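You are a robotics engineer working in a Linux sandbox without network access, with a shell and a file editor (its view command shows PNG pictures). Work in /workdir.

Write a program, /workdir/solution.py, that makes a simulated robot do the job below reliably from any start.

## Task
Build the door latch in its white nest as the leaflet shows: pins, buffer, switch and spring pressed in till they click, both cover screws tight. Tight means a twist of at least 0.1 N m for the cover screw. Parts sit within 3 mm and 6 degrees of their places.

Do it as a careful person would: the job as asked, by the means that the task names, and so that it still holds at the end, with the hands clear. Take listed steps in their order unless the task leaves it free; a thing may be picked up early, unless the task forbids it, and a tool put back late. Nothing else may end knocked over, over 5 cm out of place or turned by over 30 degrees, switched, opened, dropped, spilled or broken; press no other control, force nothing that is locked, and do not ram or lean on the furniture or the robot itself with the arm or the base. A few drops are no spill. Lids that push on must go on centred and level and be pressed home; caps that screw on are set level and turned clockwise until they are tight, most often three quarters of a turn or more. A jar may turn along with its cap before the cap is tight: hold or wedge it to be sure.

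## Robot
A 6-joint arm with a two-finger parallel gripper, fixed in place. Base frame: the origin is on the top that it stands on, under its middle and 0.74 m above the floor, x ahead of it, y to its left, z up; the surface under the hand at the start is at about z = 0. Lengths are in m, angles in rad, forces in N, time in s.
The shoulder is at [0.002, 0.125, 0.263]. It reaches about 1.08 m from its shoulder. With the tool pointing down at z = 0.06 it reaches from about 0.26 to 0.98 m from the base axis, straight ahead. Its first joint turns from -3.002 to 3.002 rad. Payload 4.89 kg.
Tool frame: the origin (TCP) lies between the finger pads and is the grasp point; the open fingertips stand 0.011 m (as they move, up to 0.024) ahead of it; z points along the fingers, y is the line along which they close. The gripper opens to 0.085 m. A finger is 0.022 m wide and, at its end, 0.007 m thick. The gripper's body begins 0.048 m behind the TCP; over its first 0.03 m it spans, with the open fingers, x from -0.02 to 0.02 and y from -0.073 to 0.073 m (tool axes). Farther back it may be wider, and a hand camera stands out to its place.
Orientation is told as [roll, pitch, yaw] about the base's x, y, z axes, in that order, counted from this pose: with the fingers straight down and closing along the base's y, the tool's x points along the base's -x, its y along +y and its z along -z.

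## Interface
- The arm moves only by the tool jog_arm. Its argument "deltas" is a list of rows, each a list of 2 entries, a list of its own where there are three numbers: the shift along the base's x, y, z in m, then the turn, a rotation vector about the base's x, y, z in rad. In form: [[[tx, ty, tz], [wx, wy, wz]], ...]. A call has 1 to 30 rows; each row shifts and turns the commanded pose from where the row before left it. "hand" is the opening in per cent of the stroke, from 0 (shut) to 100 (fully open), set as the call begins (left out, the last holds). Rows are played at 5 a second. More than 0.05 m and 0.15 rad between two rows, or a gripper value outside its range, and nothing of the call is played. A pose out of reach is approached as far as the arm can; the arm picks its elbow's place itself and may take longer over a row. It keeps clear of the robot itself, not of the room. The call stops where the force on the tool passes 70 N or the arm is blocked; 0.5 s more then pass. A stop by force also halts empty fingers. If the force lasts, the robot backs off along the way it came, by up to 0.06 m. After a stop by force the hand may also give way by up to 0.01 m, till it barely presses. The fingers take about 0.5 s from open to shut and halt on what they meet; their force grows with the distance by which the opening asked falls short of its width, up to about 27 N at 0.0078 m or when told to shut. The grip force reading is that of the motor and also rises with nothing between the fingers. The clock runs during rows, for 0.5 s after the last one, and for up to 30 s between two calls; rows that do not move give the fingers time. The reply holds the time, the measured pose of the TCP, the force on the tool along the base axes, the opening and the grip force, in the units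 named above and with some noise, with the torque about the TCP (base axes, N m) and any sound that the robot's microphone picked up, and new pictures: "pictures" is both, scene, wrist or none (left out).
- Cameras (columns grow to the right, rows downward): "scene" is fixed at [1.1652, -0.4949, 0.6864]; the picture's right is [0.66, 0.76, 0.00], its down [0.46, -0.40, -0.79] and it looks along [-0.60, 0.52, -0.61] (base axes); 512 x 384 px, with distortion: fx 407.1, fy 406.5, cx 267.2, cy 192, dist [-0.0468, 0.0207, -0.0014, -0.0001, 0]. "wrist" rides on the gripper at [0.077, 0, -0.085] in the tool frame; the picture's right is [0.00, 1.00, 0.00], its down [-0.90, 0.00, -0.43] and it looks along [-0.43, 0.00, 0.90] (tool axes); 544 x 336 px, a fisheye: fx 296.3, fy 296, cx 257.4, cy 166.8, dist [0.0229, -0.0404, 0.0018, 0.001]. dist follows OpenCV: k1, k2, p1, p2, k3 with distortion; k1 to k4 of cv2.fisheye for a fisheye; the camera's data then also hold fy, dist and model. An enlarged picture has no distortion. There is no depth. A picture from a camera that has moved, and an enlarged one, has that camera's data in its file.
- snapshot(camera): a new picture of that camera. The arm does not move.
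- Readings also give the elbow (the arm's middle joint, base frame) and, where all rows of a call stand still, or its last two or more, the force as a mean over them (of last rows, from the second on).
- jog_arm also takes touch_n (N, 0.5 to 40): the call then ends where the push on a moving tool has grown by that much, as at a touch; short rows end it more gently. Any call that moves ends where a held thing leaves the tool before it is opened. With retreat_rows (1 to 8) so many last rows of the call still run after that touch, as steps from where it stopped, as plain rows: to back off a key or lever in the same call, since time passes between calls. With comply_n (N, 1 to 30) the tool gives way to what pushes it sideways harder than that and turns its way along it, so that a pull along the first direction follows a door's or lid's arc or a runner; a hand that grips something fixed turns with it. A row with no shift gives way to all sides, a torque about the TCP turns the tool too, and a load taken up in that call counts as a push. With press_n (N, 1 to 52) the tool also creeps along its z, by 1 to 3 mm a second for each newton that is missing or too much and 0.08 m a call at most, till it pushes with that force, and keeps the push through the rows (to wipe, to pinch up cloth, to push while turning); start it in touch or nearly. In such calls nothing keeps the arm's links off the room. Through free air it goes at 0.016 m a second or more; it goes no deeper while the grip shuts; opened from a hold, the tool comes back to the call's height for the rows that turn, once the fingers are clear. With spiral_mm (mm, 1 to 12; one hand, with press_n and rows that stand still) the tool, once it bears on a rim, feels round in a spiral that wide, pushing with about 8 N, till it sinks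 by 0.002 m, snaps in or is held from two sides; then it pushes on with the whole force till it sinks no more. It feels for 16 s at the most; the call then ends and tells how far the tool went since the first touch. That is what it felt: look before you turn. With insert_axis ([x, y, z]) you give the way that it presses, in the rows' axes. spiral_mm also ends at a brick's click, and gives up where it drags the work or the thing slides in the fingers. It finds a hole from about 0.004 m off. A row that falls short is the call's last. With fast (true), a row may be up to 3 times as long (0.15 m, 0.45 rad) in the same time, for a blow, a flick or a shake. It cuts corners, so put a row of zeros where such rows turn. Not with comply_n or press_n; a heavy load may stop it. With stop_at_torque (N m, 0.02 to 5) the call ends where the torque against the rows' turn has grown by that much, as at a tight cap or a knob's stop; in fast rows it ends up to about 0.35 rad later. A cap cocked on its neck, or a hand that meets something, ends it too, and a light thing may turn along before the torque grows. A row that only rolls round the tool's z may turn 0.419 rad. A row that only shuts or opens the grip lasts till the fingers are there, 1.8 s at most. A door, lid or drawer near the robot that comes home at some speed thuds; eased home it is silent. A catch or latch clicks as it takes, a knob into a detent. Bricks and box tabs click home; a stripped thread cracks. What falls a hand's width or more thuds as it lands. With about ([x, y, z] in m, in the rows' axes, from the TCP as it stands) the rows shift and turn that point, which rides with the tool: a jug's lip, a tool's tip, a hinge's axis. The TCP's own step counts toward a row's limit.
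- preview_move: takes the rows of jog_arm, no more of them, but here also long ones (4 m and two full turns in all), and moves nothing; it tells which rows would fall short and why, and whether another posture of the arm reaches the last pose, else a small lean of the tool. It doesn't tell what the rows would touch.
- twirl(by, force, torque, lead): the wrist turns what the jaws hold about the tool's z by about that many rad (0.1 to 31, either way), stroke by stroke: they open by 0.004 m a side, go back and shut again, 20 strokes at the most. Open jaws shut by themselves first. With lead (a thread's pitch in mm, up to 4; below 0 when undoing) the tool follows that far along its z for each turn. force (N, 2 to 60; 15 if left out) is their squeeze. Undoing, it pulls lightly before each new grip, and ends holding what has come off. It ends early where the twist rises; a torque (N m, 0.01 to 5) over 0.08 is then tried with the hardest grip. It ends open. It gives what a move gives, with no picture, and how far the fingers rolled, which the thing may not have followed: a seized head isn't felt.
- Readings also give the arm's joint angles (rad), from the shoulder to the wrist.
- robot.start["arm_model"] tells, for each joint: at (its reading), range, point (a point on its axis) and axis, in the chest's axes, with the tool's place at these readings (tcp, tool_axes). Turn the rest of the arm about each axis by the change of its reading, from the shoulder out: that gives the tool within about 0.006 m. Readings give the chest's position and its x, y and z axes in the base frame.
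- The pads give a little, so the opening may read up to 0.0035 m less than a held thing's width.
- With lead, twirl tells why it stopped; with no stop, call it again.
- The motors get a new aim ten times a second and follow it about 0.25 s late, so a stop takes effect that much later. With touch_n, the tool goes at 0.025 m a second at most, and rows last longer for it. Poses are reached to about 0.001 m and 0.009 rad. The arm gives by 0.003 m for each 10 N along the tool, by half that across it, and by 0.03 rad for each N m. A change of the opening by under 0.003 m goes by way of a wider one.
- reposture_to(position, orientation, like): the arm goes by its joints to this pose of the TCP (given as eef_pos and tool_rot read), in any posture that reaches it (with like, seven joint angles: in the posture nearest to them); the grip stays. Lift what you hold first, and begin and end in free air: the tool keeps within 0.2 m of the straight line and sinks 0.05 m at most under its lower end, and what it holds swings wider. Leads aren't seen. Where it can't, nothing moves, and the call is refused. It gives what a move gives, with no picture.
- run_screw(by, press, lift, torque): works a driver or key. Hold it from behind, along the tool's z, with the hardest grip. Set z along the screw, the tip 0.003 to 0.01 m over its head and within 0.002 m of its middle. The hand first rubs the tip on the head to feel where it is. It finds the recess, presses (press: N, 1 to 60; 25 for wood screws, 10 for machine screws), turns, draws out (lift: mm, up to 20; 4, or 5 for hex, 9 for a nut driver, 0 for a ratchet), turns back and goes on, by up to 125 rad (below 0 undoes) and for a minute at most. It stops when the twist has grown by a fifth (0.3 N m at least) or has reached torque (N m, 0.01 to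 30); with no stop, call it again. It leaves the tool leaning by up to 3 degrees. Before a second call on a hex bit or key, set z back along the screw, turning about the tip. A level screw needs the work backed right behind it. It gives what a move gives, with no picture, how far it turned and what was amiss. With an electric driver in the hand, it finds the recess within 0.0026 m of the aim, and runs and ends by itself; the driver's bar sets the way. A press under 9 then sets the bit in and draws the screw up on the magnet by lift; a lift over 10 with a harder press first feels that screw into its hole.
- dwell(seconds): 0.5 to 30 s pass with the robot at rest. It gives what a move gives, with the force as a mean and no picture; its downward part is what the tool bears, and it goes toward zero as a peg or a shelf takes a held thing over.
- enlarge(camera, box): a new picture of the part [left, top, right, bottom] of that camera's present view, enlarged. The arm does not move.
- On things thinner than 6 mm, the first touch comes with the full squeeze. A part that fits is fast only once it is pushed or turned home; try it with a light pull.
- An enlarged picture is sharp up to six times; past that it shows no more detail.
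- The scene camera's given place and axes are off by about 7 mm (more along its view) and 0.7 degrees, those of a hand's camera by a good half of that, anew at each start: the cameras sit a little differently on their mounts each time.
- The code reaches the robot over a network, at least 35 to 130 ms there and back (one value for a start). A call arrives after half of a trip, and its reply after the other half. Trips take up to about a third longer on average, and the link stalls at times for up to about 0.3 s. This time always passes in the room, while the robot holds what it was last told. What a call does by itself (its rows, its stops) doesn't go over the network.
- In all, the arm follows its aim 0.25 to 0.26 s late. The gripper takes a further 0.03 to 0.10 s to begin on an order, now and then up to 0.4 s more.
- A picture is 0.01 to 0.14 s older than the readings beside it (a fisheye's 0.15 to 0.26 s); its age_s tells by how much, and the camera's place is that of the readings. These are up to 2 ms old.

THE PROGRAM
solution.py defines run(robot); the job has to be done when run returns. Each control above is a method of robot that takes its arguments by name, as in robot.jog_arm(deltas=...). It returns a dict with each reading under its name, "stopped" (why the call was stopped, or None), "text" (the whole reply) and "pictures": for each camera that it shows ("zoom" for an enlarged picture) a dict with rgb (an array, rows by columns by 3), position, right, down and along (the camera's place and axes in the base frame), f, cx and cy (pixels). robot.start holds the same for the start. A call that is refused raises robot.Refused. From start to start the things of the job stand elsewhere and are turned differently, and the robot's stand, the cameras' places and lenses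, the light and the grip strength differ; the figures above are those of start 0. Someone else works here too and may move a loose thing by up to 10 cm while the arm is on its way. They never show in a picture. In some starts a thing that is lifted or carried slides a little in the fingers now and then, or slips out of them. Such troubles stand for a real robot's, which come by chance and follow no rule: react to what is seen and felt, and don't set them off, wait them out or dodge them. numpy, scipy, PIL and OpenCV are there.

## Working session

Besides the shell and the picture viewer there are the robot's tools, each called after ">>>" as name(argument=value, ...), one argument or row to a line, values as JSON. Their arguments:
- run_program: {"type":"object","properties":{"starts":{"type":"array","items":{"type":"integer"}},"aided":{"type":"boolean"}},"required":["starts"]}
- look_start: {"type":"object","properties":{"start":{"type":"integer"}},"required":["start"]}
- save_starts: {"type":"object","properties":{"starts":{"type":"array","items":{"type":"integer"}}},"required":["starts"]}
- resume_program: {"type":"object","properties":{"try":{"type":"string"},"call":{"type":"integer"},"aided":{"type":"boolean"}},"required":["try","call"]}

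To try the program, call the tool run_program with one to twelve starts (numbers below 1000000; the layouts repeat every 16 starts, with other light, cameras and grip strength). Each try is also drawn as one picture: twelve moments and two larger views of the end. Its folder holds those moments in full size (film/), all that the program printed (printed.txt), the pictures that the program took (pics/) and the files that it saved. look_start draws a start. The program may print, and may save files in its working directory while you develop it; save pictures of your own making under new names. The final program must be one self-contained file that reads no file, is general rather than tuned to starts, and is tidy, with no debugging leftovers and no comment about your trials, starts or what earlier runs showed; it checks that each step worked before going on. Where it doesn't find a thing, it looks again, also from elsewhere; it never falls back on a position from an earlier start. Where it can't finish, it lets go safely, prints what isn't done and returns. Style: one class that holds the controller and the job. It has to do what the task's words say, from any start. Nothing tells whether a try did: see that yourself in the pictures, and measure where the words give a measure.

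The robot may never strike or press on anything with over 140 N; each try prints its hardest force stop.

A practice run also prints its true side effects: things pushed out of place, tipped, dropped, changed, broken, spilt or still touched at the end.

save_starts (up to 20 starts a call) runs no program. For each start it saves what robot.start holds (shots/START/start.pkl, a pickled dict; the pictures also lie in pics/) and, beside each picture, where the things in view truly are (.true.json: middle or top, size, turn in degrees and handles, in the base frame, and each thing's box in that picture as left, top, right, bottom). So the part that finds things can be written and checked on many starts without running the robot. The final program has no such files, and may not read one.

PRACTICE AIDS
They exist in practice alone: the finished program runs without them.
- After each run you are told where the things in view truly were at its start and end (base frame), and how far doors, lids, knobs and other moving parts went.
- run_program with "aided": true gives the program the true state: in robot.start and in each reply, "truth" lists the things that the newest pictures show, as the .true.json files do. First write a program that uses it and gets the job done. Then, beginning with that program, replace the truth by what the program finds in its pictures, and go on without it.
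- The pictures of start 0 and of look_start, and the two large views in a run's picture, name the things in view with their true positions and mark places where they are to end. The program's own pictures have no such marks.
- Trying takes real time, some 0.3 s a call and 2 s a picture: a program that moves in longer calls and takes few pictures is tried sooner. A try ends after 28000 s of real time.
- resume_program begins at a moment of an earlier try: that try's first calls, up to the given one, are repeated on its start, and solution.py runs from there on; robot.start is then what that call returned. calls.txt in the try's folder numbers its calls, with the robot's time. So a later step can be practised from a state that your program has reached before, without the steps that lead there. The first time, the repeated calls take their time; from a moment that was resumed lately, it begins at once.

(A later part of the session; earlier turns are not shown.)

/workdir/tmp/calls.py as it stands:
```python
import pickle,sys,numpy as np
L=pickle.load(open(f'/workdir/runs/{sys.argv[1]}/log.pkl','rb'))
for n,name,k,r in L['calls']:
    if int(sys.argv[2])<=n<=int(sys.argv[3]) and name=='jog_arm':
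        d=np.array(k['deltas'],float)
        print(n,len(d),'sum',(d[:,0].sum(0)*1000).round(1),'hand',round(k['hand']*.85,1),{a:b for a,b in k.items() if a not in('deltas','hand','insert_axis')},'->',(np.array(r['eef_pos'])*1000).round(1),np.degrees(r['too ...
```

View /workdir/runs/049_start138/film.png

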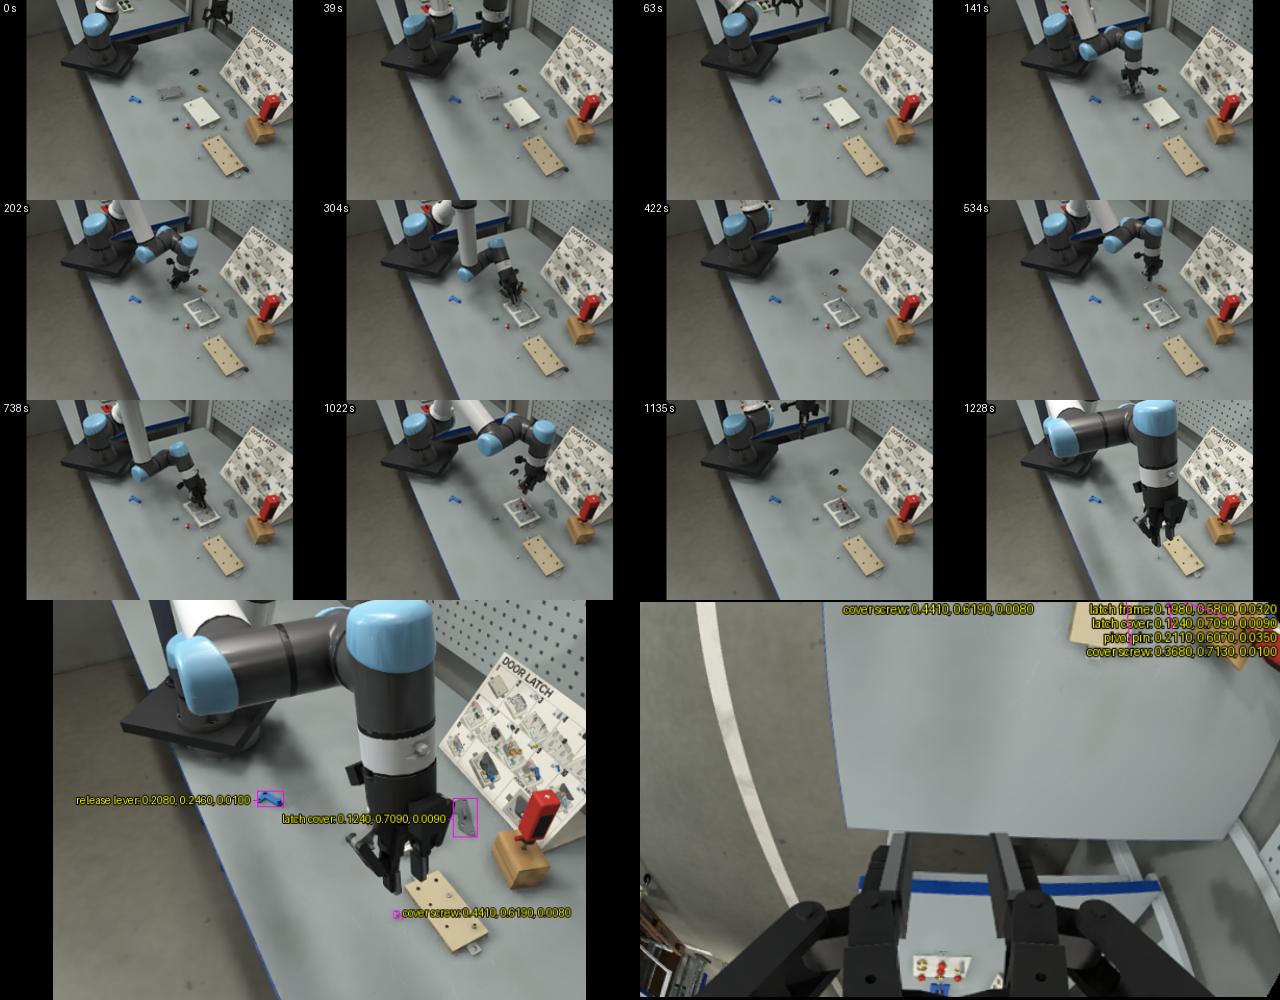

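```bash
cd /workdir; export OMP_NUM_THREADS=1 OPENBLAS_NUM_THREADS=1; cat tmp/sheet.py | head -30; python3 tmp/sheet.py 049_start138 322 352 4; python3 tmp/calls.py 049_start138 321 336 | cut -c1-220; head -156 runs/049_start138/trace.txt | grep -v -E "MARK|plan |travel failed|out of reach|examine" | cut -c1-170 | head -90
```

```text
import sys,glob,os,cv2,numpy as np
run,lo,hi=sys.argv[1],int(sys.argv[2]),int(sys.argv[3]); cols=int(sys.argv[4]) if len(sys.argv)>4 else 11
fs=sorted(glob.glob(f'/workdir/runs/{run}/pics/*_zoom.png'),key=lambda f:int(os.path.basename(f).split('_')[0]))
ims=[]
for f in fs:
    n=int(os.path.basename(f).split('_')[0])
    if lo<=n<=hi:
        im=cv2.resize(cv2.imread(f),(1400//cols,)*2,interpolation=cv2.INTER_AREA); cv2.putText(im,str(n),(2,12),0,0.42,(0,255,255),1); ims.append(im)
while len(ims)%cols: ims.append(np.zeros_like(ims[0]))
cv2.imwrite(sys.argv[5] if len(sys.argv)>5 else '/workdir/tmp/a.png',np.vstack([np.hstack(ims[i:i+cols]) for i in range(0,len(ims),cols)]))
321 5 sum [ 0.  0. 36.] hand 0.0 {} -> [300.8 531.   71.5] [ -0.   0. 104.] F [0.5, 1.1, -0.2] w 0.022  
322 10 sum [-131.6   37.7    1.1] hand 0.0 {} -> [172.  568.8  73.4] [ -0.   0. 135.] F [-0.3, -0.9, 0.0] w 0.022  
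324 5 sum [ -1.1  -1.4 -12.1] hand 0.0 {'touch_n': 6} -> [170.1 567.6  60.7] [  0.  -6. 135.] F [-0.3, 0.6, -0.2] w 0.022  
325 3 sum [ 0.8 -0.2  0.6] hand 0.0 {'touch_n': 6} -> [170.2 567.8  61.9] [  1.  -6. 135.] F [-1.1, -0.3, 0.4] w 0.022  
326 3 sum [ 0.7 -0.4 -0.6] hand 0.0 {'touch_n': 6} -> [170.3 566.6  60.8] [  1.  -6. 135.] F [0.1, 0.6, -1.2] w 0.022  
327 3 sum [0.6 0.8 0.5] hand 0.0 {'touch_n': 6} -> [170.9 567.8  60.9] [  0.  -6. 135.] F [-0.8, -0.4, 0.1] w 0.022  
328 3 sum [-0.  -0.4  0.4] hand 0.0 {'touch_n': 6} -> [170.8 567.8  60.9] [ -0.  -6. 135.] F [0.4, -0.3, 0.2] w 0.022  
329 3 sum [ 0.1 -0.4  0.4] hand 0.0 {'touch_n': 6} -> [171.2 567.   60.6] [  1.  -6. 135.] F [-0.9, 0.3, -0.4] w 0.022  
330 3 sum [-0.3  0.4  0.7] hand 0.0 {'touch_n': 6} -> [170.8 567.9  62. ] [  1.  -6. 135.] F [0.6, -0.2, 0.0] w 0.022  
331 4 sum [0. 0. 0.] hand 0.0 {'press_n': 6.0} -> [171.5 567.1  58.3] [  1.  -6. 135.] F [-0.6, -2.8, 7.0] w 0.022  
332 3 sum [0. 0. 0.] hand 0.0 {'press_n': 7, 'spiral_mm': 2.5} -> [172.  564.7  55.7] [ -1.  -7. 136.] F [-0.1, 1.6, 1.6] w 0.022 stopped in row 3: it s 
333 3 sum [0. 0. 0.] hand 25.2 {} -> [171.8 564.5  55.1] [ -1.  -7. 136.] F [-0.5, 0.7, 0.0] w 0.0248  
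334 6 sum [ 0.  0. 40.] hand 25.2 {} -> [172.1 564.8  95.2] [ -1.  -7. 136.] F [0.3, -0.1, -0.2] w 0.0248  
336 16 sum [-2.8 23.6 19.9] hand 25.2 {} -> [168.4 587.7 115.4] [ 0. -1. 60.] F [0.8, -0.6, 0.3] w 0.0248  
[41 92s] find_block True ('242.45 845.07 -0.00 /0.0 0.0 27.2;', None) 
[41 92s] survey 197.72 579.75 0.11 /0.0 -0.0 45.0; ['stand', 'nest', 'leaflet', 'tray', 'tool'] frame:0.82 switch:0.74 spring:0.65(t12) claw:0.84 pawl:0.89 lever:0.80 cov
[43 126s] find frame 109.32 398.35 0.00 /0.0 -0.0 -57.2; 0.78 t0 None 
[51 140s] close_on True 3.9 3.4 -0.11 0.33 0.46 /0.2 0.1 0.2; 
[52 141s] pick True 3.9 
[54 146s] look_at_hold -0.57 -0.04 1.37 /0.0 -0.1 0.1; 0.7 cpu3
[56 152s] lower True 0.41 -0.48 3.50 /-0.0 0.0 -0.0; [ 0.2 -1.2 -3.1] False cpu3
[59 155s] inspect -0.12 -0.14 -0.62 /-0.1 -0.1 0.1; None 
[62 162s]     jog_arm {'touch_n': 4} | stopped in row 8: the force on the tool changed by as much as was asked; the commanded pose now lies on the row's line, as far alon
[64 165s] press_home -0.15 False 
[65 165s] inspect 0.21 -0.13 -0.91 /-0.2 -0.2 -0.0; None 
[65 165s] sits True 
[65 165s] set_in True cpu4
[65 165s] install DONE frame real 505 cpu 79 cpu5
[69 173s] find pin 259.05 704.38 -0.00 /0.0 -0.0 -2.3; 0.8 t0 None 
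[76 186s] close_on True 10.0 10 0.15 0.32 -0.01 /-0.2 0.2 -0.2; 
[77 188s] pick True 10.0 
[79 191s] look_at_hold -3.71 0.60 11.55 /-0.8 -15.4 -0.1; 0.71 
[79 191s] lower False 1.61 -0.35 6.23 /0.6 -15.3 0.1; [-0.2  0.1 -0.5] False 
[84 204s] set_down None 
[84 204s] put_aside None 
[84 204s] set_in False 
[88 211s] reconsider pin 2 0 -> 0.72 70.28 414.93 6.59 /-35.5 94.8 45.1; cpu14
[88 211s] find pin 70.28 414.93 6.59 /-35.5 94.8 45.1; 0.72 t98 None cpu15
[96 252s] close_on False 20.8 11.868052750627072 -0.66 -0.64 -3.68 /-0.3 0.3 -0.4; 
[97 253s] pick False 20.8 
[97 253s] restage None cpu7
[101 264s] reconsider pin 2 0.73 -> 0.73 81.17 405.62 7.65 /-97.1 -57.0 -85.0; cpu15
[101 264s] find pin 81.17 405.62 7.65 /-97.1 -57.0 -85.0; 0.73 t98 None cpu17
[109 296s] close_on True 9.7 10 0.08 0.01 0.61 /0.1 -0.1 0.1; 
[110 297s] pick True 9.7 
[112 302s] look_at_hold 0.16 0.01 -0.07 /-0.1 0.5 0.1; 0.64 
[120 313s] lower True -0.10 -0.23 1.16 /0.1 -0.3 -0.0; [0.1 0.3 4.4] False 
[122 319s]     jog_arm {'press_n': 10, 'insert_axis': [0, 0, -1], 'spiral_mm': 2.5} | the tool went since the first touch: [-0.0001, -0.0016, 0.0002] / stopped in row 3: 
[125 322s] inspect -0.02 -0.12 -0.24 /0.4 0.2 -0.0; None 
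[128 329s]     jog_arm {'touch_n': 4} | heard: snap / stopped in row 8: the force on the tool changed by as much as was asked; the commanded pose now lies on the row's li
[130 333s] press_home -0.25 True 
[131 333s] inspect -0.05 -0.25 -0.33 /-0.0 -0.0 0.0; None 
[131 333s] sits True 
[131 333s] set_in True cpu2
[131 333s] install DONE pin real 726 cpu 124 cpu45
[135 340s] find pin 61.73 635.41 -0.02 /-0.0 0.0 2.4; 0.84 t0 None 
[141 353s] close_on True 10.0 10 0.23 -0.42 0.18 /-0.0 -0.3 -0.1; 
[142 354s] pick True 10.0 
[144 357s] look_at_hold -2.34 -0.45 -2.83 /0.5 -9.7 0.0; 0.7 cpu2
[149 372s]     jog_arm {'press_n': 7, 'insert_axis': [0, 0, -1], 'spiral_mm': 2.5} | the tool went since the first touch: [0.0021, 0.0003, -0.002] / stopped in row 3: it 
[152 375s] look_at_hold -0.56 -0.39 -0.08 /0.5 -1.9 0.1; 0.77 
[156 389s]     jog_arm {'press_n': 7, 'insert_axis': [0, 0, -1], 'spiral_mm': 2.5} | the tool went since the first touch: [0.0006, 0.0017, -0.0022] / stopped in row 3: it
[159 392s] look_at_hold -0.27 -0.06 -0.04 /0.4 -0.7 0.1; 0.74 
[167 411s]     jog_arm {'press_n': 7, 'insert_axis': [0, 0, -1], 'spiral_mm': 2.5} | the tool went since the first touch: [0.0003, 0.001, -0.0019] / stopped in row 3: it 
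[168 412s] lower False 3.01 -1.30 17.34 /-1.0 -0.7 0.5; [-0.2 -0.4 -0.2] False cpu4
[170 417s]     jog_arm {} | stopped in row 12: the held thing left the tool; the commanded pose is now the measured one F [-0.2, -0.3, -0.1] w 0.0001
[170 417s] set_down SLIPPED [ 71. 412.   0.] 71.20 414.60 48.90 /106.3 -132.0 9.8;
[170 417s] put_aside SLIPPED [ 71. 412.   0.] 71.20 414.60 48.90 /106.3 -132.0 9.8;
[170 417s] set_in SLIPPED [ 71. 412.   0.] 71.20 414.60 48.90 /106.3 -132.0 9.8;
[175 427s] search pin 0 switch:0.74 claw:0.81 pawl:0.86 lever:0.80 cover:0.76 pin:0.53 buffer:0.59(t90) buffer:0.37(t90) pin:0.33(t98) screw:0.79 spring:0.71(t12) screw:0
[192 481s] reconsider pin 2 0.59 -> 0.78 106.29 481.62 7.11 /101.1 13.7 -49.0; cpu18
[192 481s] find pin 106.29 481.62 7.11 /101.1 13.7 -49.0; 0.78 t98 None cpu24
[198 512s] close_on True 9.6 10 0.21 -0.25 0.15 /-0.1 0.2 0.0; 
[199 514s] pick True 9.6 
[200 516s]     jog_arm {} | stopped in row 9: the held thing left the tool; the commanded pose is now the measured one F [0.2, -0.3, 0.7] w 0.0002
[200 516s] set_down SLIPPED [108. 458.   0.] 89.00 450.70 59.80 /-32.5 171.8 1.1;
[200 516s] restage SLIPPED [108. 458.   0.] 89.00 450.70 59.80 /-32.5 171.8 1.1;
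[205 526s] search pin 0 claw:0.81 pawl:0.87 lever:0.80 cover:0.76 buffer:0.59(t90) buffer:0.37(t90) screw:0.80! screw:0.83! switch:0.68 spring:0.67(t12) screw:0.38(t77) c
[209 539s] reconsider pin 2 0.57 -> 0.78 55.43 473.39 6.83 /7.9 -114.8 90.4; cpu18
[209 539s] find pin 55.43 473.39 6.83 /7.9 -114.8 90.4; 0.78 t98 None cpu19
[216 572s] close_on True 10.2 10 -0.07 0.18 -0.26 /-0.5 -0.1 0.3; 
[217 573s] pick True 10.2 
[219 582s]     jog_arm {'touch_n': 3} | stopped in row 11: the force on the tool changed by as much as was asked; the commanded pose now lies on the row's line, as far al
[221 585s] set_down None 
[221 585s] restage None 
[225 596s] reconsider pin 2 0.67 -> 0.82 71.68 396.87 6.54 /-58.9 95.6 85.9; cpu8
[225 596s] find pin 71.68 396.87 6.54 /-58.9 95.6 85.9; 0.82 t97 None cpu9
[234 620s] close_on True 9.9 10 0.05 0.55 0.06 /-0.0 -0.1 0.0; 
[235 622s] pick True 9.9 
[237 626s] look_at_hold 0.37 -0.28 -0.17 /0.4 0.7 -0.4; 0.69 cpu2
[245 637s] move True 8 (0.4, 0.4, 1.2)
[246 639s] lower True 0.89 0.01 0.43 /0.2 -0.1 0.2; [ 0.7 -0.2  3. ] False cpu2
[248 643s]     jog_arm {'press_n': 10, 'insert_axis': [0, 0, -1], 'spiral_mm': 2.5} | the tool went since the first touch: [0.0001, 0.0007, 0.0002] / stopped in row 3: it
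[251 646s] inspect 0.07 0.24 -0.14 /0.1 0.2 -0.0; None 
[256 655s]     jog_arm {'touch_n': 4} | heard: snap / stopped in row 8: the force on the tool changed by as much as was asked; the commanded pose now lies on the row's li
[258 659s] press_home -0.15 True 
[259 659s] inspect 0.04 0.04 0.09 /-0.1 0.2 0.0; None 
[259 659s] sits True 
[259 659s] set_in True cpu2
[259 659s] install DONE pin real 1051 cpu 193 cpu68
[264 673s] find buffer 431.74 802.48 7.44 /-97.1 -46.0 -97.1; 0.86 t90 None 
[271 687s]     jog_arm {} | stopped in row 3: the held thing left the tool; the commanded pose is now the measured one F [-0.2, 0.4, -0.2] w 0.0148
[272 688s] close_on True 14.8 15 -0.10 -0.31 0.29 /-0.1 0.2 -0.0; 
[273 690s] pick True 14.8 
```

View /workdir/tmp/a.png

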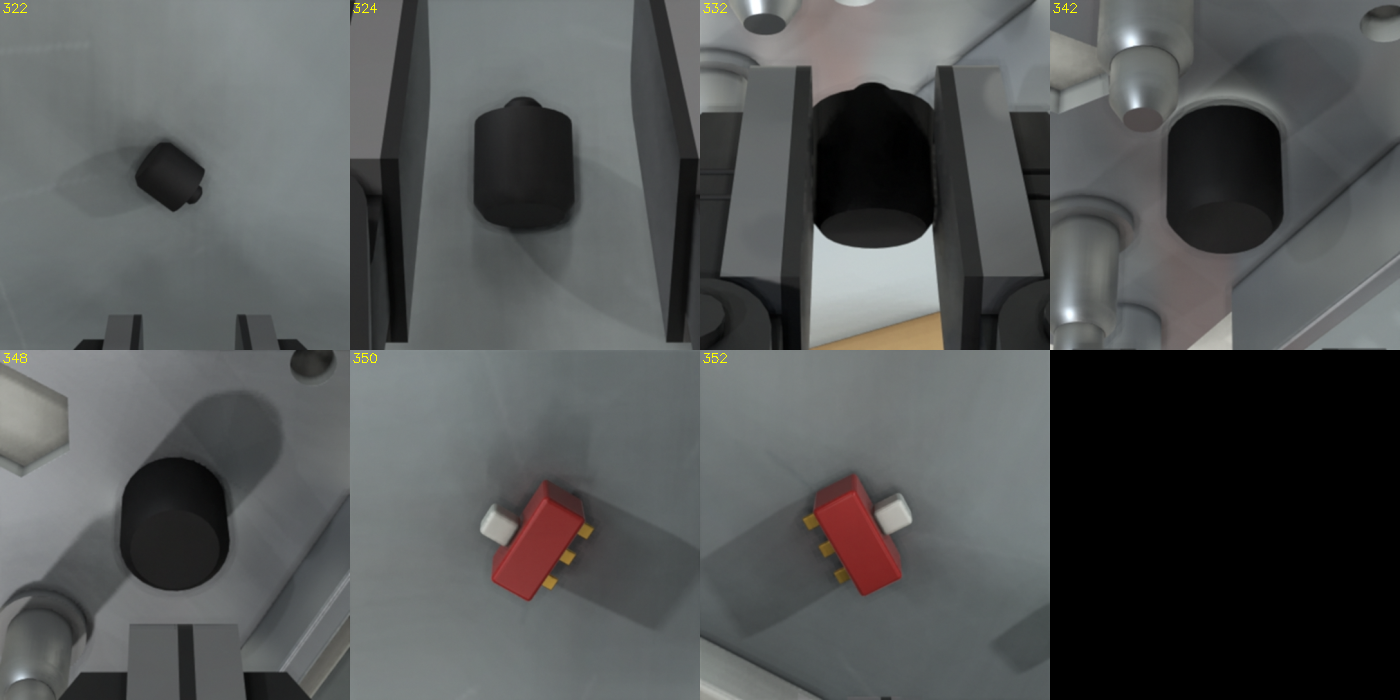

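```bash
cd /workdir; export OMP_NUM_THREADS=1 OPENBLAS_NUM_THREADS=1; python3 tmp/pv.py 049_start138 322 360 4; sed -n 108,143p src/parts.py; grep -n "switch" src/parts.py src/ctrl.py | cut -c1-200
```

```text
def step(kind, place, entry, taken, top, straddle=0.0, clicks=False, yaw=0.0, play=5.0, push=6.0, short=0.0):
    """A step of the leaflet: a part and its place on the frame.

    `entry` above that place it first meets its guide, and below `taken` the guide has it.  It is lowered
    with the force `push`; the fingers must have room round it down to `short` above its place.
    `top` is where the fingertips, `straddle` apart, can press on it.  It may end `play` degrees off its `yaw`."""
    return Bag(kind=kind, seat=flat(*place, np.radians(yaw)), entry=entry, taken=taken, top=top, straddle=straddle,
               clicks=clicks, play=np.radians(play), push=push, short=short)


STEPS = [
    step("frame", (0, 0, 0), 9.6, 4.5, (0, 12, PLATE), push=4),
    *[step("pin", (*pivot, 0.2), 3.7, 2.4, (0, 0, 29.2), clicks=True) for pivot in PIVOTS],
    step("buffer", (*BUFFER_HOLE, 0.2), 3.7, 2.4, (0, 0, 17.75), clicks=True),
    step("switch", (*SWITCH_HOLE, 0.2), 3.7, 2.7, (0, 0, 16.4), clicks=True, short=12),
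    step("spring", (*SPRING_HOLE, 0.2), 3.7, 2.4, (0, 0, 15.8), clicks=True),
    step("claw", (*PIVOTS[0], 6), 23.4, 8, (0, 0, 16.1), 13, yaw=0.8, play=2.8, push=4, short=5),
    step("pawl", (*PIVOTS[1], 6), 23.4, 7.5, (0, 0, 9.85), 13, yaw=-1, push=4, short=6.5),
    step("lever", (*PIVOTS[1], 16), 13.4, 3.5, (0, 0, 5.75), 13, push=4),
    step("cover", (0, 0, 23), 6.4, 2.5, (-4, 17, 16.6), push=4),
    *[step("screw", (*post, 14 + THREAD), 5.8, 1.5, (0, 0, 16), push=4) for post in POSTS],
]

# ---------------------------------------------------------------------------
# The hand.
# ---------------------------------------------------------------------------

FINGERS_DOWN = np.diag([-1.0, 1.0, -1.0, 1.0])
STROKE = 85.0
POLE = np.array([[-88.0, -176.0, 0.0, 25.0]])  # x, y, z and radius of the pole on the robot's stand


def tip_reach(opening):
    """How far the fingertips stand ahead of the tool's origin."""
    return np.sqrt(57.5 ** 2 - (opening / 2 - 5.5) ** 2) - 33.3

src/parts.py:65:        "switch": solid(lathe(0, 0, stub), block(-10.75, 10.75, -4.75, 4.75, 3.8, 16.4),
src/parts.py:92:    "switch": [grip((1, -3.5, 11.3), ALONG_Y, 16.5, 3), grip((0, 0, 12.5), ALONG_X, 21.5, foot=7)],
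src/parts.py:101:HUES = {"pawl": (0.22, 0.75), "lever": (-0.5, -0.46), "switch": (0.85, 0.03), "spring": (-0.48, 0.27),
src/parts.py:105:SMALL = ("switch", "spring", "buffer", "pin", "screw")
src/parts.py:122:    step("switch", (*SWITCH_HOLE, 0.2), 3.7, 2.7, (0, 0, 16.4), clicks=True, short=12),
src/parts.py:198:def switch_holds():
src/parts.py:199:    """The holds that fit between the switch's neighbours: the front halves of its ends between the pads' corners."""
src/ctrl.py:1091:            elif step.clicks and step.kind != "switch" and not self.clicked:
src/ctrl.py:1123:        options = switch_holds() if step.kind == "switch" else [h for h in holds(step.kind) if h.tool[2, 2] < 0]
```

View /workdir/tmp/a.png

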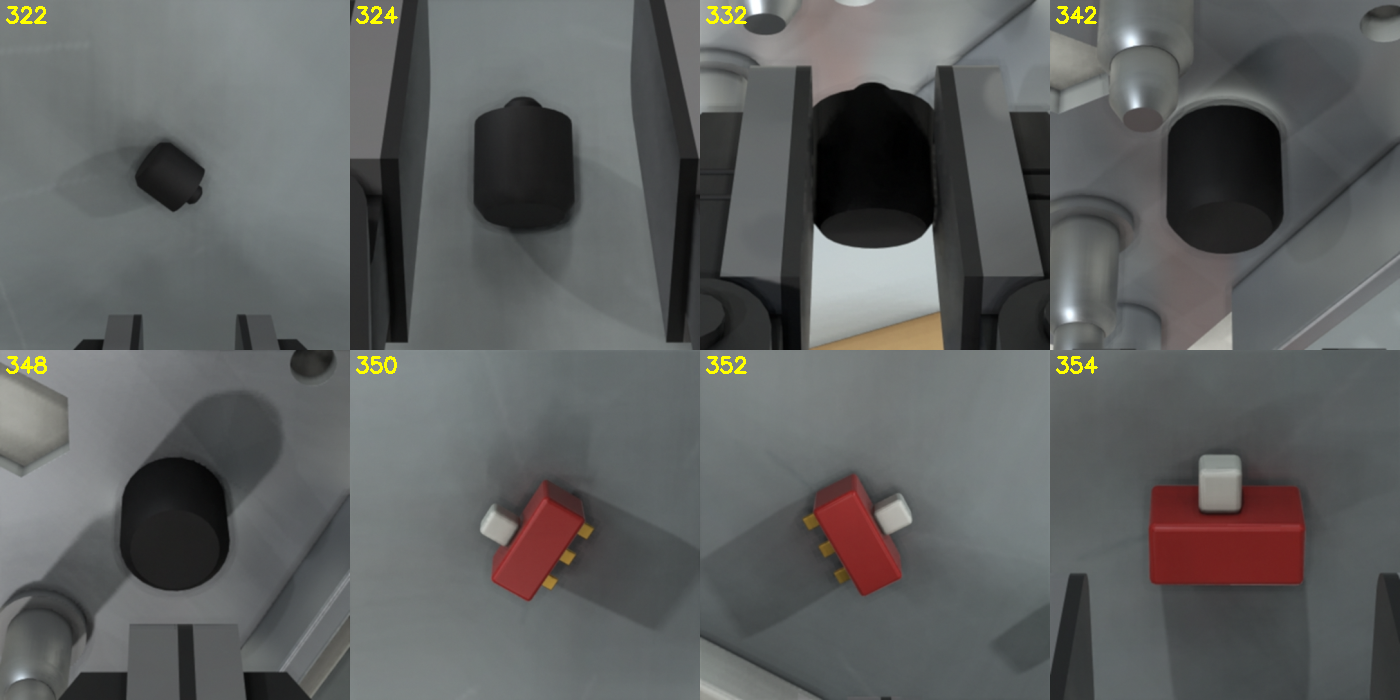

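```bash
cd /workdir; export OMP_NUM_THREADS=1 OPENBLAS_NUM_THREADS=1; python3 tmp/pv.py 049_start138 356 405 4; sed -n 1,5p runs/049_start138/calls.txt | cut -c1-150; grep -E "^ *(35[0-9]|36[0-9]|37[0-9])\b" runs/049_start138/calls.txt | cut -c1-110 | head -12
```

```text
1 1.7 s jog_arm
2 5.3 s jog_arm
3 5.3 s enlarge
4 9.9 s jog_arm
5 9.9 s enlarge
350 878.4 s enlarge
351 880.0 s jog_arm
352 881.6 s jog_arm
353 883.3 s jog_arm
354 888.0 s jog_arm
355 888.1 s enlarge
356 893.0 s jog_arm
357 893.1 s enlarge
358 900.0 s jog_arm
359 900.0 s enlarge
360 901.6 s jog_arm
361 903.3 s jog_arm
```

View /workdir/tmp/a.png

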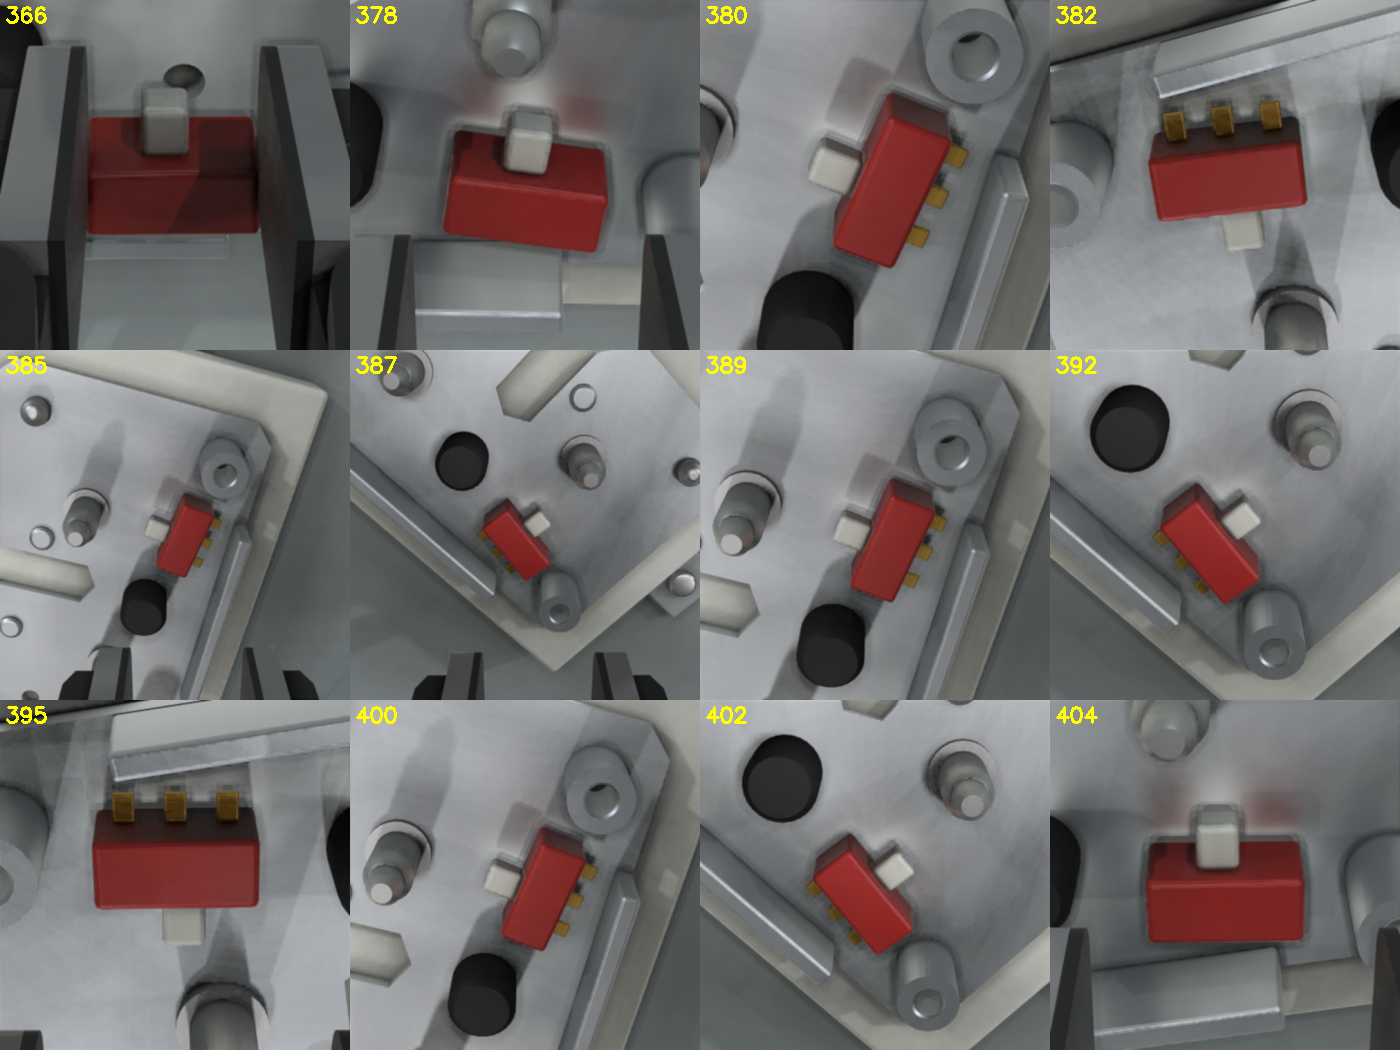

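```bash
cd /workdir; export OMP_NUM_THREADS=1 OPENBLAS_NUM_THREADS=1; grep -n "def box_gap" -A9 src/geom.py; grep -n "box_gap" src/*.py | cut -c1-160; sed -n 158,165p src/parts.py; sed -n 198,207p src/parts.py; grep -n "SWITCH_HOLE\b.*=\|POSTS.*=" src/parts.py
```

```text
278:def box_gap(points, low, high):
279-    """The distance from a box to the nearest of the points."""
280-    outside = np.maximum(np.maximum(low - points[:, :3], points[:, :3] - high), 0)
281-    return np.min(np.sqrt(np.einsum("ij,ij->i", outside, outside)) - points[:, 3], initial=99.0)
282-
283-
284-def line_gap(points, a, b):
285-    """The distance from the line between a and b to the nearest of the points."""
286-    rays = points[:, :3] - a
287-    rays -= np.clip(rays @ (b - a) / max((b - a) @ (b - a), 1e-9), 0, 1)[:, None] * (b - a)
src/ctrl.py:137:            gap = min([gap] + [box_gap(local, low, high) - margin for low, high, margin in group])
src/ctrl.py:214:            gap = min(gap, lowest(self.held.shape, where), box_gap(local, hull.min(0), hull.max(0)))
src/ctrl.py:807:            if any(box_gap(local, low, high + 0.6 * UP) < 0.6 for low, high, _ in boxes):
src/geom.py:278:def box_gap(points, low, high):
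    """The tool's pose, in a thing's frame, with its fingertips `depth` past a point and `side` beside it.

    The fingers should shut to within `slack` of the width, and open by `spare` to let go."""
    tail = pose(turn=(0, pitch, 0)) @ FINGERS_DOWN @ pose((side, 0, depth - tip_reach(width)))
    return Bag(tool=flat(*point, angle - np.pi / 2) @ tail, width=width, cost=cost, spare=spare, slack=slack)


@functools.cache
def switch_holds():
    """The holds that fit between the switch's neighbours: the front halves of its ends between the pads' corners."""
    return [hold_at((0, 0, 11.2), angle, 21.5, 0, 0, side, spare=3.2) for angle, side in ((0, -11), (np.pi, 11))]


def driver_holds():
    """The ways to hold the screwdriver from behind; best are those from which the camera sees the bit."""
    return sorted((hold_at((0, 0, 192), angle, width, pitch, 22, cost=cost + max(-20 * pitch, 50 * pitch))
                   for angles, width, cost in ((ALONG_Y, 42, 0), (ALONG_X, 42.5, 20)) for angle in np.radians(angles)
                   for pitch in np.radians(range(-36, 37, 4))), key=lambda hold: hold.cost)
11:POSTS = ((-52, 28), (52, 28))
18:BUFFER_HOLE, SWITCH_HOLE, SPRING_HOLE = (0, 17), (-28, 23), (50, -14)
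122:    step("switch", (*SWITCH_HOLE, 0.2), 3.7, 2.7, (0, 0, 16.4), clicks=True, short=12),
```

```bash
cd /workdir; for d in runs/049_*; do echo "== $(basename $d) tight: $(grep 'stroke True' $d/trace.txt | awk '{print $12}' | tr '\n' ' ')"; [ $d = runs/049_start138 ] && continue; grep -E "SLIPPED|UNFIN|set_in False|pick False|restage|search |move False|stops so far|thud|crack|pop|Traceback|find_block False" $d/trace.txt | grep -v -E "MARK|set_in SLIPPED" | cut -c1-75 | head -12; done; grep -h -A1 "look_at_hold" runs/04[89]_*/trace.txt | head -0; for d in runs/04[89]_*; do awk '/find switch /{f=1} /install DONE switch/{f=0} f&&/ inspect /{print FILENAME, $0}' $d/trace.txt | cut -c6-80; done
```

```text
== 049_start127 tight: 0.229 0.24 
== 049_start136 tight: 0.23 0.309 
[45 125s] pick SLIPPED [ 349. -620.    0.] 310.50 -631.40 64.70 /-108.7 -14
[50 134s] search frame 0 claw:0.87 pawl:0.87 lever:0.93 cover:0.89 pin:0.67
[114 255s] lower SLIPPED [ 220. -575.    0.] 219.60 -574.90 78.10 /127.1 12
[121 269s] set_in False 
[137 339s] search pin 0 claw:0.87 pawl:0.87 lever:0.93 cover:0.89 switch:0.
[145 361s] search pin 1 claw:0.87 pawl:0.87 lever:0.93 cover:0.89 switch:0.
[166 428s] search pin 2 claw:0.88 pawl:0.60 lever:0.94 cover:0.96 switch:0.
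[179 468s] pick False 19.0 
[179 468s] restage None 
[195 514s] restage None 
[380 882s] lower SLIPPED [ 177. -547.    0.] 158.70 -546.60 149.60 /-153.6 
[385 892s] search cover 0 screw:0.58 screw:0.90! cover:0.84! cpu3
== 049_start137 tight: 0.279 0.26 
[157 336s] pick False 24.9 
[157 336s] restage None cpu3
[165 354s] search spring 0 claw:0.76 pawl:0.79 lever:0.87 cover:0.81 spring
[184 412s] restage None cpu6
[201 466s] restage None cpu6
== 049_start138 tight: 
== 049_start139 tight: 0.291 0.237 
[106 242s] pick False 23.7 
[114 260s] search buffer 0 switch:0.85 spring:0.74(t12) claw:0.82 pawl:0.87
[130 309s] restage None 
[175 411s]     jog_arm {} | heard: pop F [-0.3, -0.1, -0.9] w 0.0247
[205 472s] lower SLIPPED [ 210. -572.    0.] 216.10 -578.00 61.40 /-160.9 6
[429 984s] move False 1 (0.7, 0.7, 1.5)
== 049_start140 tight: 0.23 0.24 
[211 423s]     jog_arm {'press_n': 7, 'insert_axis': [0, 0, -1], 'spiral_mm
== 049_start141 tight: 0.28 0.229 
[136 281s]     jog_arm {} | heard: pop F [-0.3, -0.9, -0.5] w 0.0253
[163 337s] restage None cpu4
[180 391s] restage None cpu6
== 049_start142 tight: 0.23 0.291 
[145 294s]     jog_arm {} | heard: pop F [0.2, -0.3, -0.2] w 0.0248
[219 433s]     jog_arm {} | heard: thud / stopped in row 16: the held thing
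[219 433s] lower SLIPPED [627. 227.   0.] 627.20 226.50 207.80 /101.9 -148.
[226 451s] set_in False cpu3
[235 476s] search pawl 0 lever:0.90 cover:0.88 pawl:0.91(t146) screw:0.56 s
[245 503s] set_down SLIPPED [468.  -5.   0.] 478.60 9.70 68.30 /89.6 -156.1
[245 503s] restage SLIPPED [468.  -5.   0.] 478.60 9.70 68.30 /89.6 -156.1 
[250 514s] search pawl 0 lever:0.90 cover:0.88 screw:0.56 screw:0.61 pawl:0
[267 552s]     jog_arm {} | heard: pop F [0.3, 0.6, -0.3] w 0.0262
[508 1103s] move False 1 (1, 1, 2)
== 049_start143 tight: 0.24 0.28 
[40 113s] pick SLIPPED [581.  53.   0.] 616.20 33.90 66.60 /-154.9 -91.5 -0
[45 124s] search frame 0 spring:0.81(t12) claw:0.85 pawl:0.84 lever:0.87 co
[151 352s] pick False 30.6 
[159 372s] search switch 0 spring:0.81(t12) claw:0.85 pawl:0.84 lever:0.87 
[179 419s] restage None 
== 049_start144 tight: 0.229 0.301 
[123 268s] pick False 31.2 
[131 287s] search switch 0 spring:0.78(t12) claw:0.88 pawl:0.81 lever:0.85 
[152 336s] restage None 
== 049_start145 tight: 0.27 0.25 
== 049_start146 tight: 0.26 0.227 
[145 314s]     jog_arm {} | heard: pop F [0.0, 0.1, 1.0] w 0.0248
[176 366s] pick False 20.7 
[184 384s] search spring 0 claw:0.85 pawl:0.86 lever:0.85 cover:0.65 screw:
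[475 952s] move False 1 (0.7, 0.7, 1.5)
048_start116/trace.txt [203 422s] inspect 0.09 0.11 0.55 /1.1 -0.7 -1.5; No
048_start116/trace.txt [210 433s] inspect 0.26 -0.30 0.20 /0.3 -0.1 -1.3; N
048_start120/trace.txt [196 421s] inspect -0.03 0.71 0.45 /-0.3 -0.2 0.2; N
048_start120/trace.txt [203 432s] inspect -0.01 1.21 0.84 /0.6 -0.4 -0.0; N
048_start121/trace.txt [146 315s] inspect 0.15 0.19 0.92 /-0.6 0.2 -0.4; No
048_start122/trace.txt [189 396s] inspect 0.43 0.29 1.14 /2.5 -0.5 -1.6; No
048_start122/trace.txt [196 408s] inspect 0.68 -0.38 0.52 /0.3 -0.6 -1.8; N
048_start124/trace.txt [154 304s] inspect 0.34 -0.24 0.83 /0.9 -0.6 0.3; No
048_start124/trace.txt [161 315s] inspect 0.38 -0.89 0.04 /-0.3 -0.4 0.0; N
048_start125/trace.txt [145 295s] inspect 0.01 0.23 1.50 /-0.4 -0.2 0.8; No
048_start125/trace.txt [151 305s] inspect 0.29 0.52 0.42 /0.2 0.4 0.1; None
048_start126/trace.txt [206 459s] inspect 0.05 0.20 1.16 /-0.8 -0.0 -0.3; N
048_start126/trace.txt [212 469s] inspect 0.15 0.34 0.35 /0.1 0.2 -0.8; Non
048_start127/trace.txt [132 286s] inspect 0.41 0.09 0.93 /2.4 -0.5 -0.2; No
048_start127/trace.txt [139 298s] inspect 0.50 -0.35 0.15 /0.2 -0.3 -0.1; N
048_start130/trace.txt [152 360s] inspect 0.33 0.38 0.76 /2.6 -0.5 -0.6; No
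048_start130/trace.txt [159 371s] inspect 0.15 -0.48 0.26 /0.1 -0.4 -0.3; N
048_start131/trace.txt [133 288s] inspect 0.12 -0.20 1.03 /0.9 -0.6 -1.1; N
048_start131/trace.txt [139 298s] inspect 0.45 -0.45 0.24 /0.3 -0.6 -1.6; N
048_start133/trace.txt [199 462s] inspect -0.12 0.39 1.04 /1.2 -0.4 -1.2; N
048_start133/trace.txt [206 474s] inspect -0.04 0.16 1.11 /1.5 0.0 -0.9; No
048_start135/trace.txt [144 319s] inspect 0.56 -0.10 0.63 /1.6 -1.0 -1.0; N
048_start135/trace.txt [152 332s] inspect 0.45 -0.66 0.35 /-0.2 -0.4 -0.8; 
049_start127/trace.txt [150 312s] inspect 0.63 0.23 1.04 /2.3 -0.8 -0.9; No
049_start127/trace.txt [157 324s] inspect 0.23 -0.44 -0.03 /0.1 -0.2 -0.4; 
049_start136/trace.txt [283 666s] inspect 0.18 0.73 0.86 /-0.4 -0.1 0.0; No
049_start137/trace.txt [140 293s] inspect 0.03 -0.01 0.25 /-0.5 -0.5 -4.5; 
049_start137/trace.txt [151 315s] inspect -0.08 -0.03 -0.93 /-0.4 0.3 -4.1;
049_start138/trace.txt [339 816s] inspect 0.29 0.03 0.64 /-0.3 -0.4 -8.1; N
049_start139/trace.txt [177 413s] inspect 0.02 -0.13 -0.28 /0.7 -0.2 -0.4; 
049_start140/trace.txt [158 308s] inspect 0.62 -0.17 -0.10 /1.0 -0.7 -0.3; 
049_start141/trace.txt [138 283s] inspect -0.00 0.19 1.16 /-0.6 0.3 -0.7; N
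049_start142/trace.txt [147 296s] inspect 0.30 0.20 1.54 /-0.8 0.1 -0.2; No
049_start143/trace.txt [199 461s] inspect 0.33 0.63 1.24 /-0.6 -0.0 -1.8; N
049_start143/trace.txt [207 475s] inspect 0.16 0.35 -0.72 /0.4 0.1 -2.3; No
049_start144/trace.txt [171 378s] inspect 0.27 -0.17 1.00 /1.1 -0.8 -0.6; N
049_start144/trace.txt [180 392s] inspect 0.30 -0.49 0.15 /-0.2 -0.4 -0.2; 
049_start145/trace.txt [159 327s] inspect 0.34 0.15 1.45 /2.6 -0.5 0.1; Non
049_start145/trace.txt [165 337s] inspect 0.42 -0.54 0.19 /0.3 -0.3 0.3; No
049_start146/trace.txt [147 316s] inspect -0.03 -0.04 0.85 /2.4 -0.7 -2.3; 
```

```bash
cd /workdir; grep -c "heard: pop" runs/04[89]_*/trace.txt | tr '\n' ' ' | sed 's/runs.//g;s/.trace.txt//g'; echo; for s in 139 141 142 146; do echo == $s; grep -B7 -A9 -m1 "heard: pop" runs/049_start$s/trace.txt | grep -v MARK | cut -c1-150; done; grep -B5 -A12 "\[267" runs/049_start142/trace.txt | cut -c1-140
```

```text
048_start116:1 048_start120:1 048_start121:1 048_start122:0 048_start124:0 048_start125:2 048_start126:0 048_start127:0 048_start130:1 048_start131:0 048_start133:0 048_start135:1 049_start127:0 049_start136:0 049_start137:0 049_start138:0 049_start139:1 049_start140:1 049_start141:1 049_start142:2 049_start143:0 049_start144:0 049_start145:0 049_start146:1 
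== 139
[160 376s] find switch 154.94 -355.55 -0.02 /-0.0 -0.0 45.3; 0.79 t0 None cpu2
[160 376s] plan switch 1 (4.3, '-0.00 -11.00 35.16 /127.3 -127.3 -0.0;', 30.5) 
[168 395s] close_on True 22.2 21.5 0.19 0.07 -0.07 /-0.2 0.1 0.1; 
[169 397s] pick True 22.2 
[171 401s] look_at_hold 1.33 0.38 0.07 /0.5 1.2 0.2; 0.89 
[174 410s]     jog_arm {'press_n': 7, 'insert_axis': [0, 0, -1], 'spiral_mm': 2.5} | the tool went since the first touch: [0.002, 0.0015, -0.0036] / h
[174 410s] lower True -0.46 -2.41 1.79 /-0.4 -0.3 -0.0; [-0.1  0.5  1.1] True 
[175 411s]     jog_arm {} | heard: pop F [-0.3, -0.1, -0.9] w 0.0247
[177 413s] inspect 0.02 -0.13 -0.28 /0.7 -0.2 -0.4; None 
[177 413s] sits True 
[177 413s] set_in True 
[181 420s]     jog_arm {'touch_n': 4} | stopped in row 8: the force on the tool changed by as much as was asked; the commanded pose now lies on the ro
[183 424s] press_home -0.01 True 
[187 431s]     jog_arm {'touch_n': 4} | heard: snap / stopped in row 8: the force on the tool changed by as much as was asked; the commanded pose now 
[189 435s] press_home -0.16 True 
[189 435s] install DONE switch real 775 cpu 105 cpu3
== 141
[122 254s] find switch 917.91 140.68 -0.06 /-0.0 0.0 59.6; 0.88 t0 None cpu2
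[122 254s] plan switch 1 (4.0, '0.00 -11.00 35.16 /127.3 127.3 0.0;', 30.5) 
[128 267s] close_on True 22.0 21.5 0.09 -0.21 0.10 /-0.0 0.2 0.4; 
[129 269s] pick True 22.0 
[131 274s] look_at_hold -0.17 0.16 0.08 /-0.1 -1.1 0.0; 0.89 
[135 279s]     jog_arm {'press_n': 6.0, 'insert_axis': [0, 0, -1]} | heard: snap F [-1.8, -0.9, 4.5] w 0.022
[135 279s] lower True 0.31 -0.15 0.40 /0.3 -0.4 -0.2; [-1.8 -0.9  4.5] True 
[136 281s]     jog_arm {} | heard: pop F [-0.3, -0.9, -0.5] w 0.0253
[138 283s] inspect -0.00 0.19 1.16 /-0.6 0.3 -0.7; None 
[138 283s] sits True 
[138 283s] set_in True 
[142 290s]     jog_arm {'touch_n': 4} | heard: snap / stopped in row 8: the force on the tool changed by as much as was asked; the commanded pose now 
[144 294s] press_home 0.22 True 
[144 294s] install DONE switch real 586 cpu 78 cpu3
[148 305s] examine spring 0.71 [661. 258.   6.] -> 0.81 cpu2
[148 305s] find spring 652.80 249.62 5.79 /-69.7 68.7 -68.7; 0.81 t90 None cpu2
== 142
[126 261s] find switch 786.09 294.17 -0.01 /0.0 0.0 45.2; 0.78 t0 None cpu2
[126 261s] plan switch 1 (4.0, '0.00 -11.00 35.16 /127.3 127.3 0.0;', 30.5) 
[136 281s] close_on True 22.0 21.5 0.48 0.09 0.44 /-0.1 0.1 0.2; 
[137 282s] pick True 22.0 
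[139 285s] look_at_hold -0.18 0.22 0.04 /0.1 -1.1 -0.1; 0.91 
[144 292s]     jog_arm {'press_n': 6.0, 'insert_axis': [0, 0, -1]} | heard: snap F [-1.8, 1.5, 4.4] w 0.022
[144 292s] lower True 0.33 0.19 0.68 /-0.5 -0.2 0.1; [-1.8  1.5  4.4] True 
[145 294s]     jog_arm {} | heard: pop F [0.2, -0.3, -0.2] w 0.0248
[147 296s] inspect 0.30 0.20 1.54 /-0.8 0.1 -0.2; None 
[147 296s] sits True 
[147 296s] set_in True 
[150 302s]     jog_arm {'touch_n': 4} | heard: snap / stopped in row 8: the force on the tool changed by as much as was asked; the commanded pose now 
[152 306s] press_home 0.6 True 
[152 306s] install DONE switch real 630 cpu 82 cpu3
[156 315s] reconsider spring 2 0.62 -> 0.94 688.81 98.84 -1.40 /-14.5 -4.6 -143.8; cpu7
[156 315s] examine spring 0.83 [696. 104.   7.] -> 0.94 cpu9
== 146
[122 275s] plan switch 1 (4.0, '-0.00 -11.00 35.16 /127.3 -127.3 -0.0;', 30.5) 
[131 290s] close_on True 22.0 21.5 -0.05 -0.59 -0.22 /-0.4 0.2 -0.4; 
[132 292s] pick True 22.0 
[134 298s] look_at_hold -0.21 0.19 0.04 /1.0 -0.9 0.8; 0.89 
[142 308s] move True 8 (0.4, 0.4, 1.2)
[144 313s]     jog_arm {'press_n': 7, 'insert_axis': [0, 0, -1], 'spiral_mm': 2.5} | the tool went since the first touch: [-0.0015, -0.0014, -0.0035] 
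[144 313s] lower True -0.15 -1.20 0.04 /-0.3 -0.9 -0.5; [ 1.6 -0.8  0.7] True 
[145 314s]     jog_arm {} | heard: pop F [0.0, 0.1, 1.0] w 0.0248
[147 316s] inspect -0.03 -0.04 0.85 /2.4 -0.7 -2.3; None 
[147 316s] sits True 
[147 316s] set_in True 
[150 322s]     jog_arm {'touch_n': 4} | heard: snap / stopped in row 7: the force on the tool changed by as much as was asked; the commanded pose now 
[152 326s] press_home 0.06 True 
[152 326s] install DONE switch real 670 cpu 80 cpu3
[156 335s] examine spring 0.88 [534. 116.   7.] -> 0.68 cpu2
[156 335s] find spring 544.59 112.88 0.36 /-1.3 -11.5 -13.0; 0.68 t12 None cpu2
[260 535s] close_on True 21.7 21.6 0.24 0.45 0.14 /-0.3 0.0 -0.0; 
[261 536s] pick True 21.7 
[263 541s] look_at_hold 0.34 -0.02 0.15 /0.5 0.5 -0.2; 0.94 
[266 551s]     jog_arm {'press_n': 7, 'insert_axis': [0, 0, -1], 'spiral_mm': 2.5} | the tool went since the first touch: [-0.0004, -0.001, 
[266 551s] lower True -0.02 -1.24 0.89 /0.3 -0.1 -1.0; [0.7 1.6 1.5] False 
[267 552s]     jog_arm {} | heard: pop F [0.3, 0.6, -0.3] w 0.0262
[269 554s] inspect -0.28 -0.54 -0.41 /-0.2 -1.1 0.4; None 
[269 554s] sits True 
[269 554s] set_in True 
[272 560s]     jog_arm {'touch_n': 4} | stopped in row 8: the force on the tool changed by as much as was asked; the commanded pose now lies
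[274 564s] press_home -0.0 False 
[279 572s]     jog_arm {'touch_n': 4} | stopped in row 8: the force on the tool changed by as much as was asked; the commanded pose now lies
[281 576s] press_home 0.4 False 
[284 584s]     jog_arm {'touch_n': 4} | heard: snap / stopped in row 8: the force on the tool changed by as much as was asked; the commanded
[286 588s] press_home 0.05 True 
[286 588s] install DONE pawl real 941 cpu 116 cpu20
[286 588s] MARK find lever real 941 cpu 116
[288 590s] examine lever 0.9 [656. 316.  10.] -> 0.93 
```

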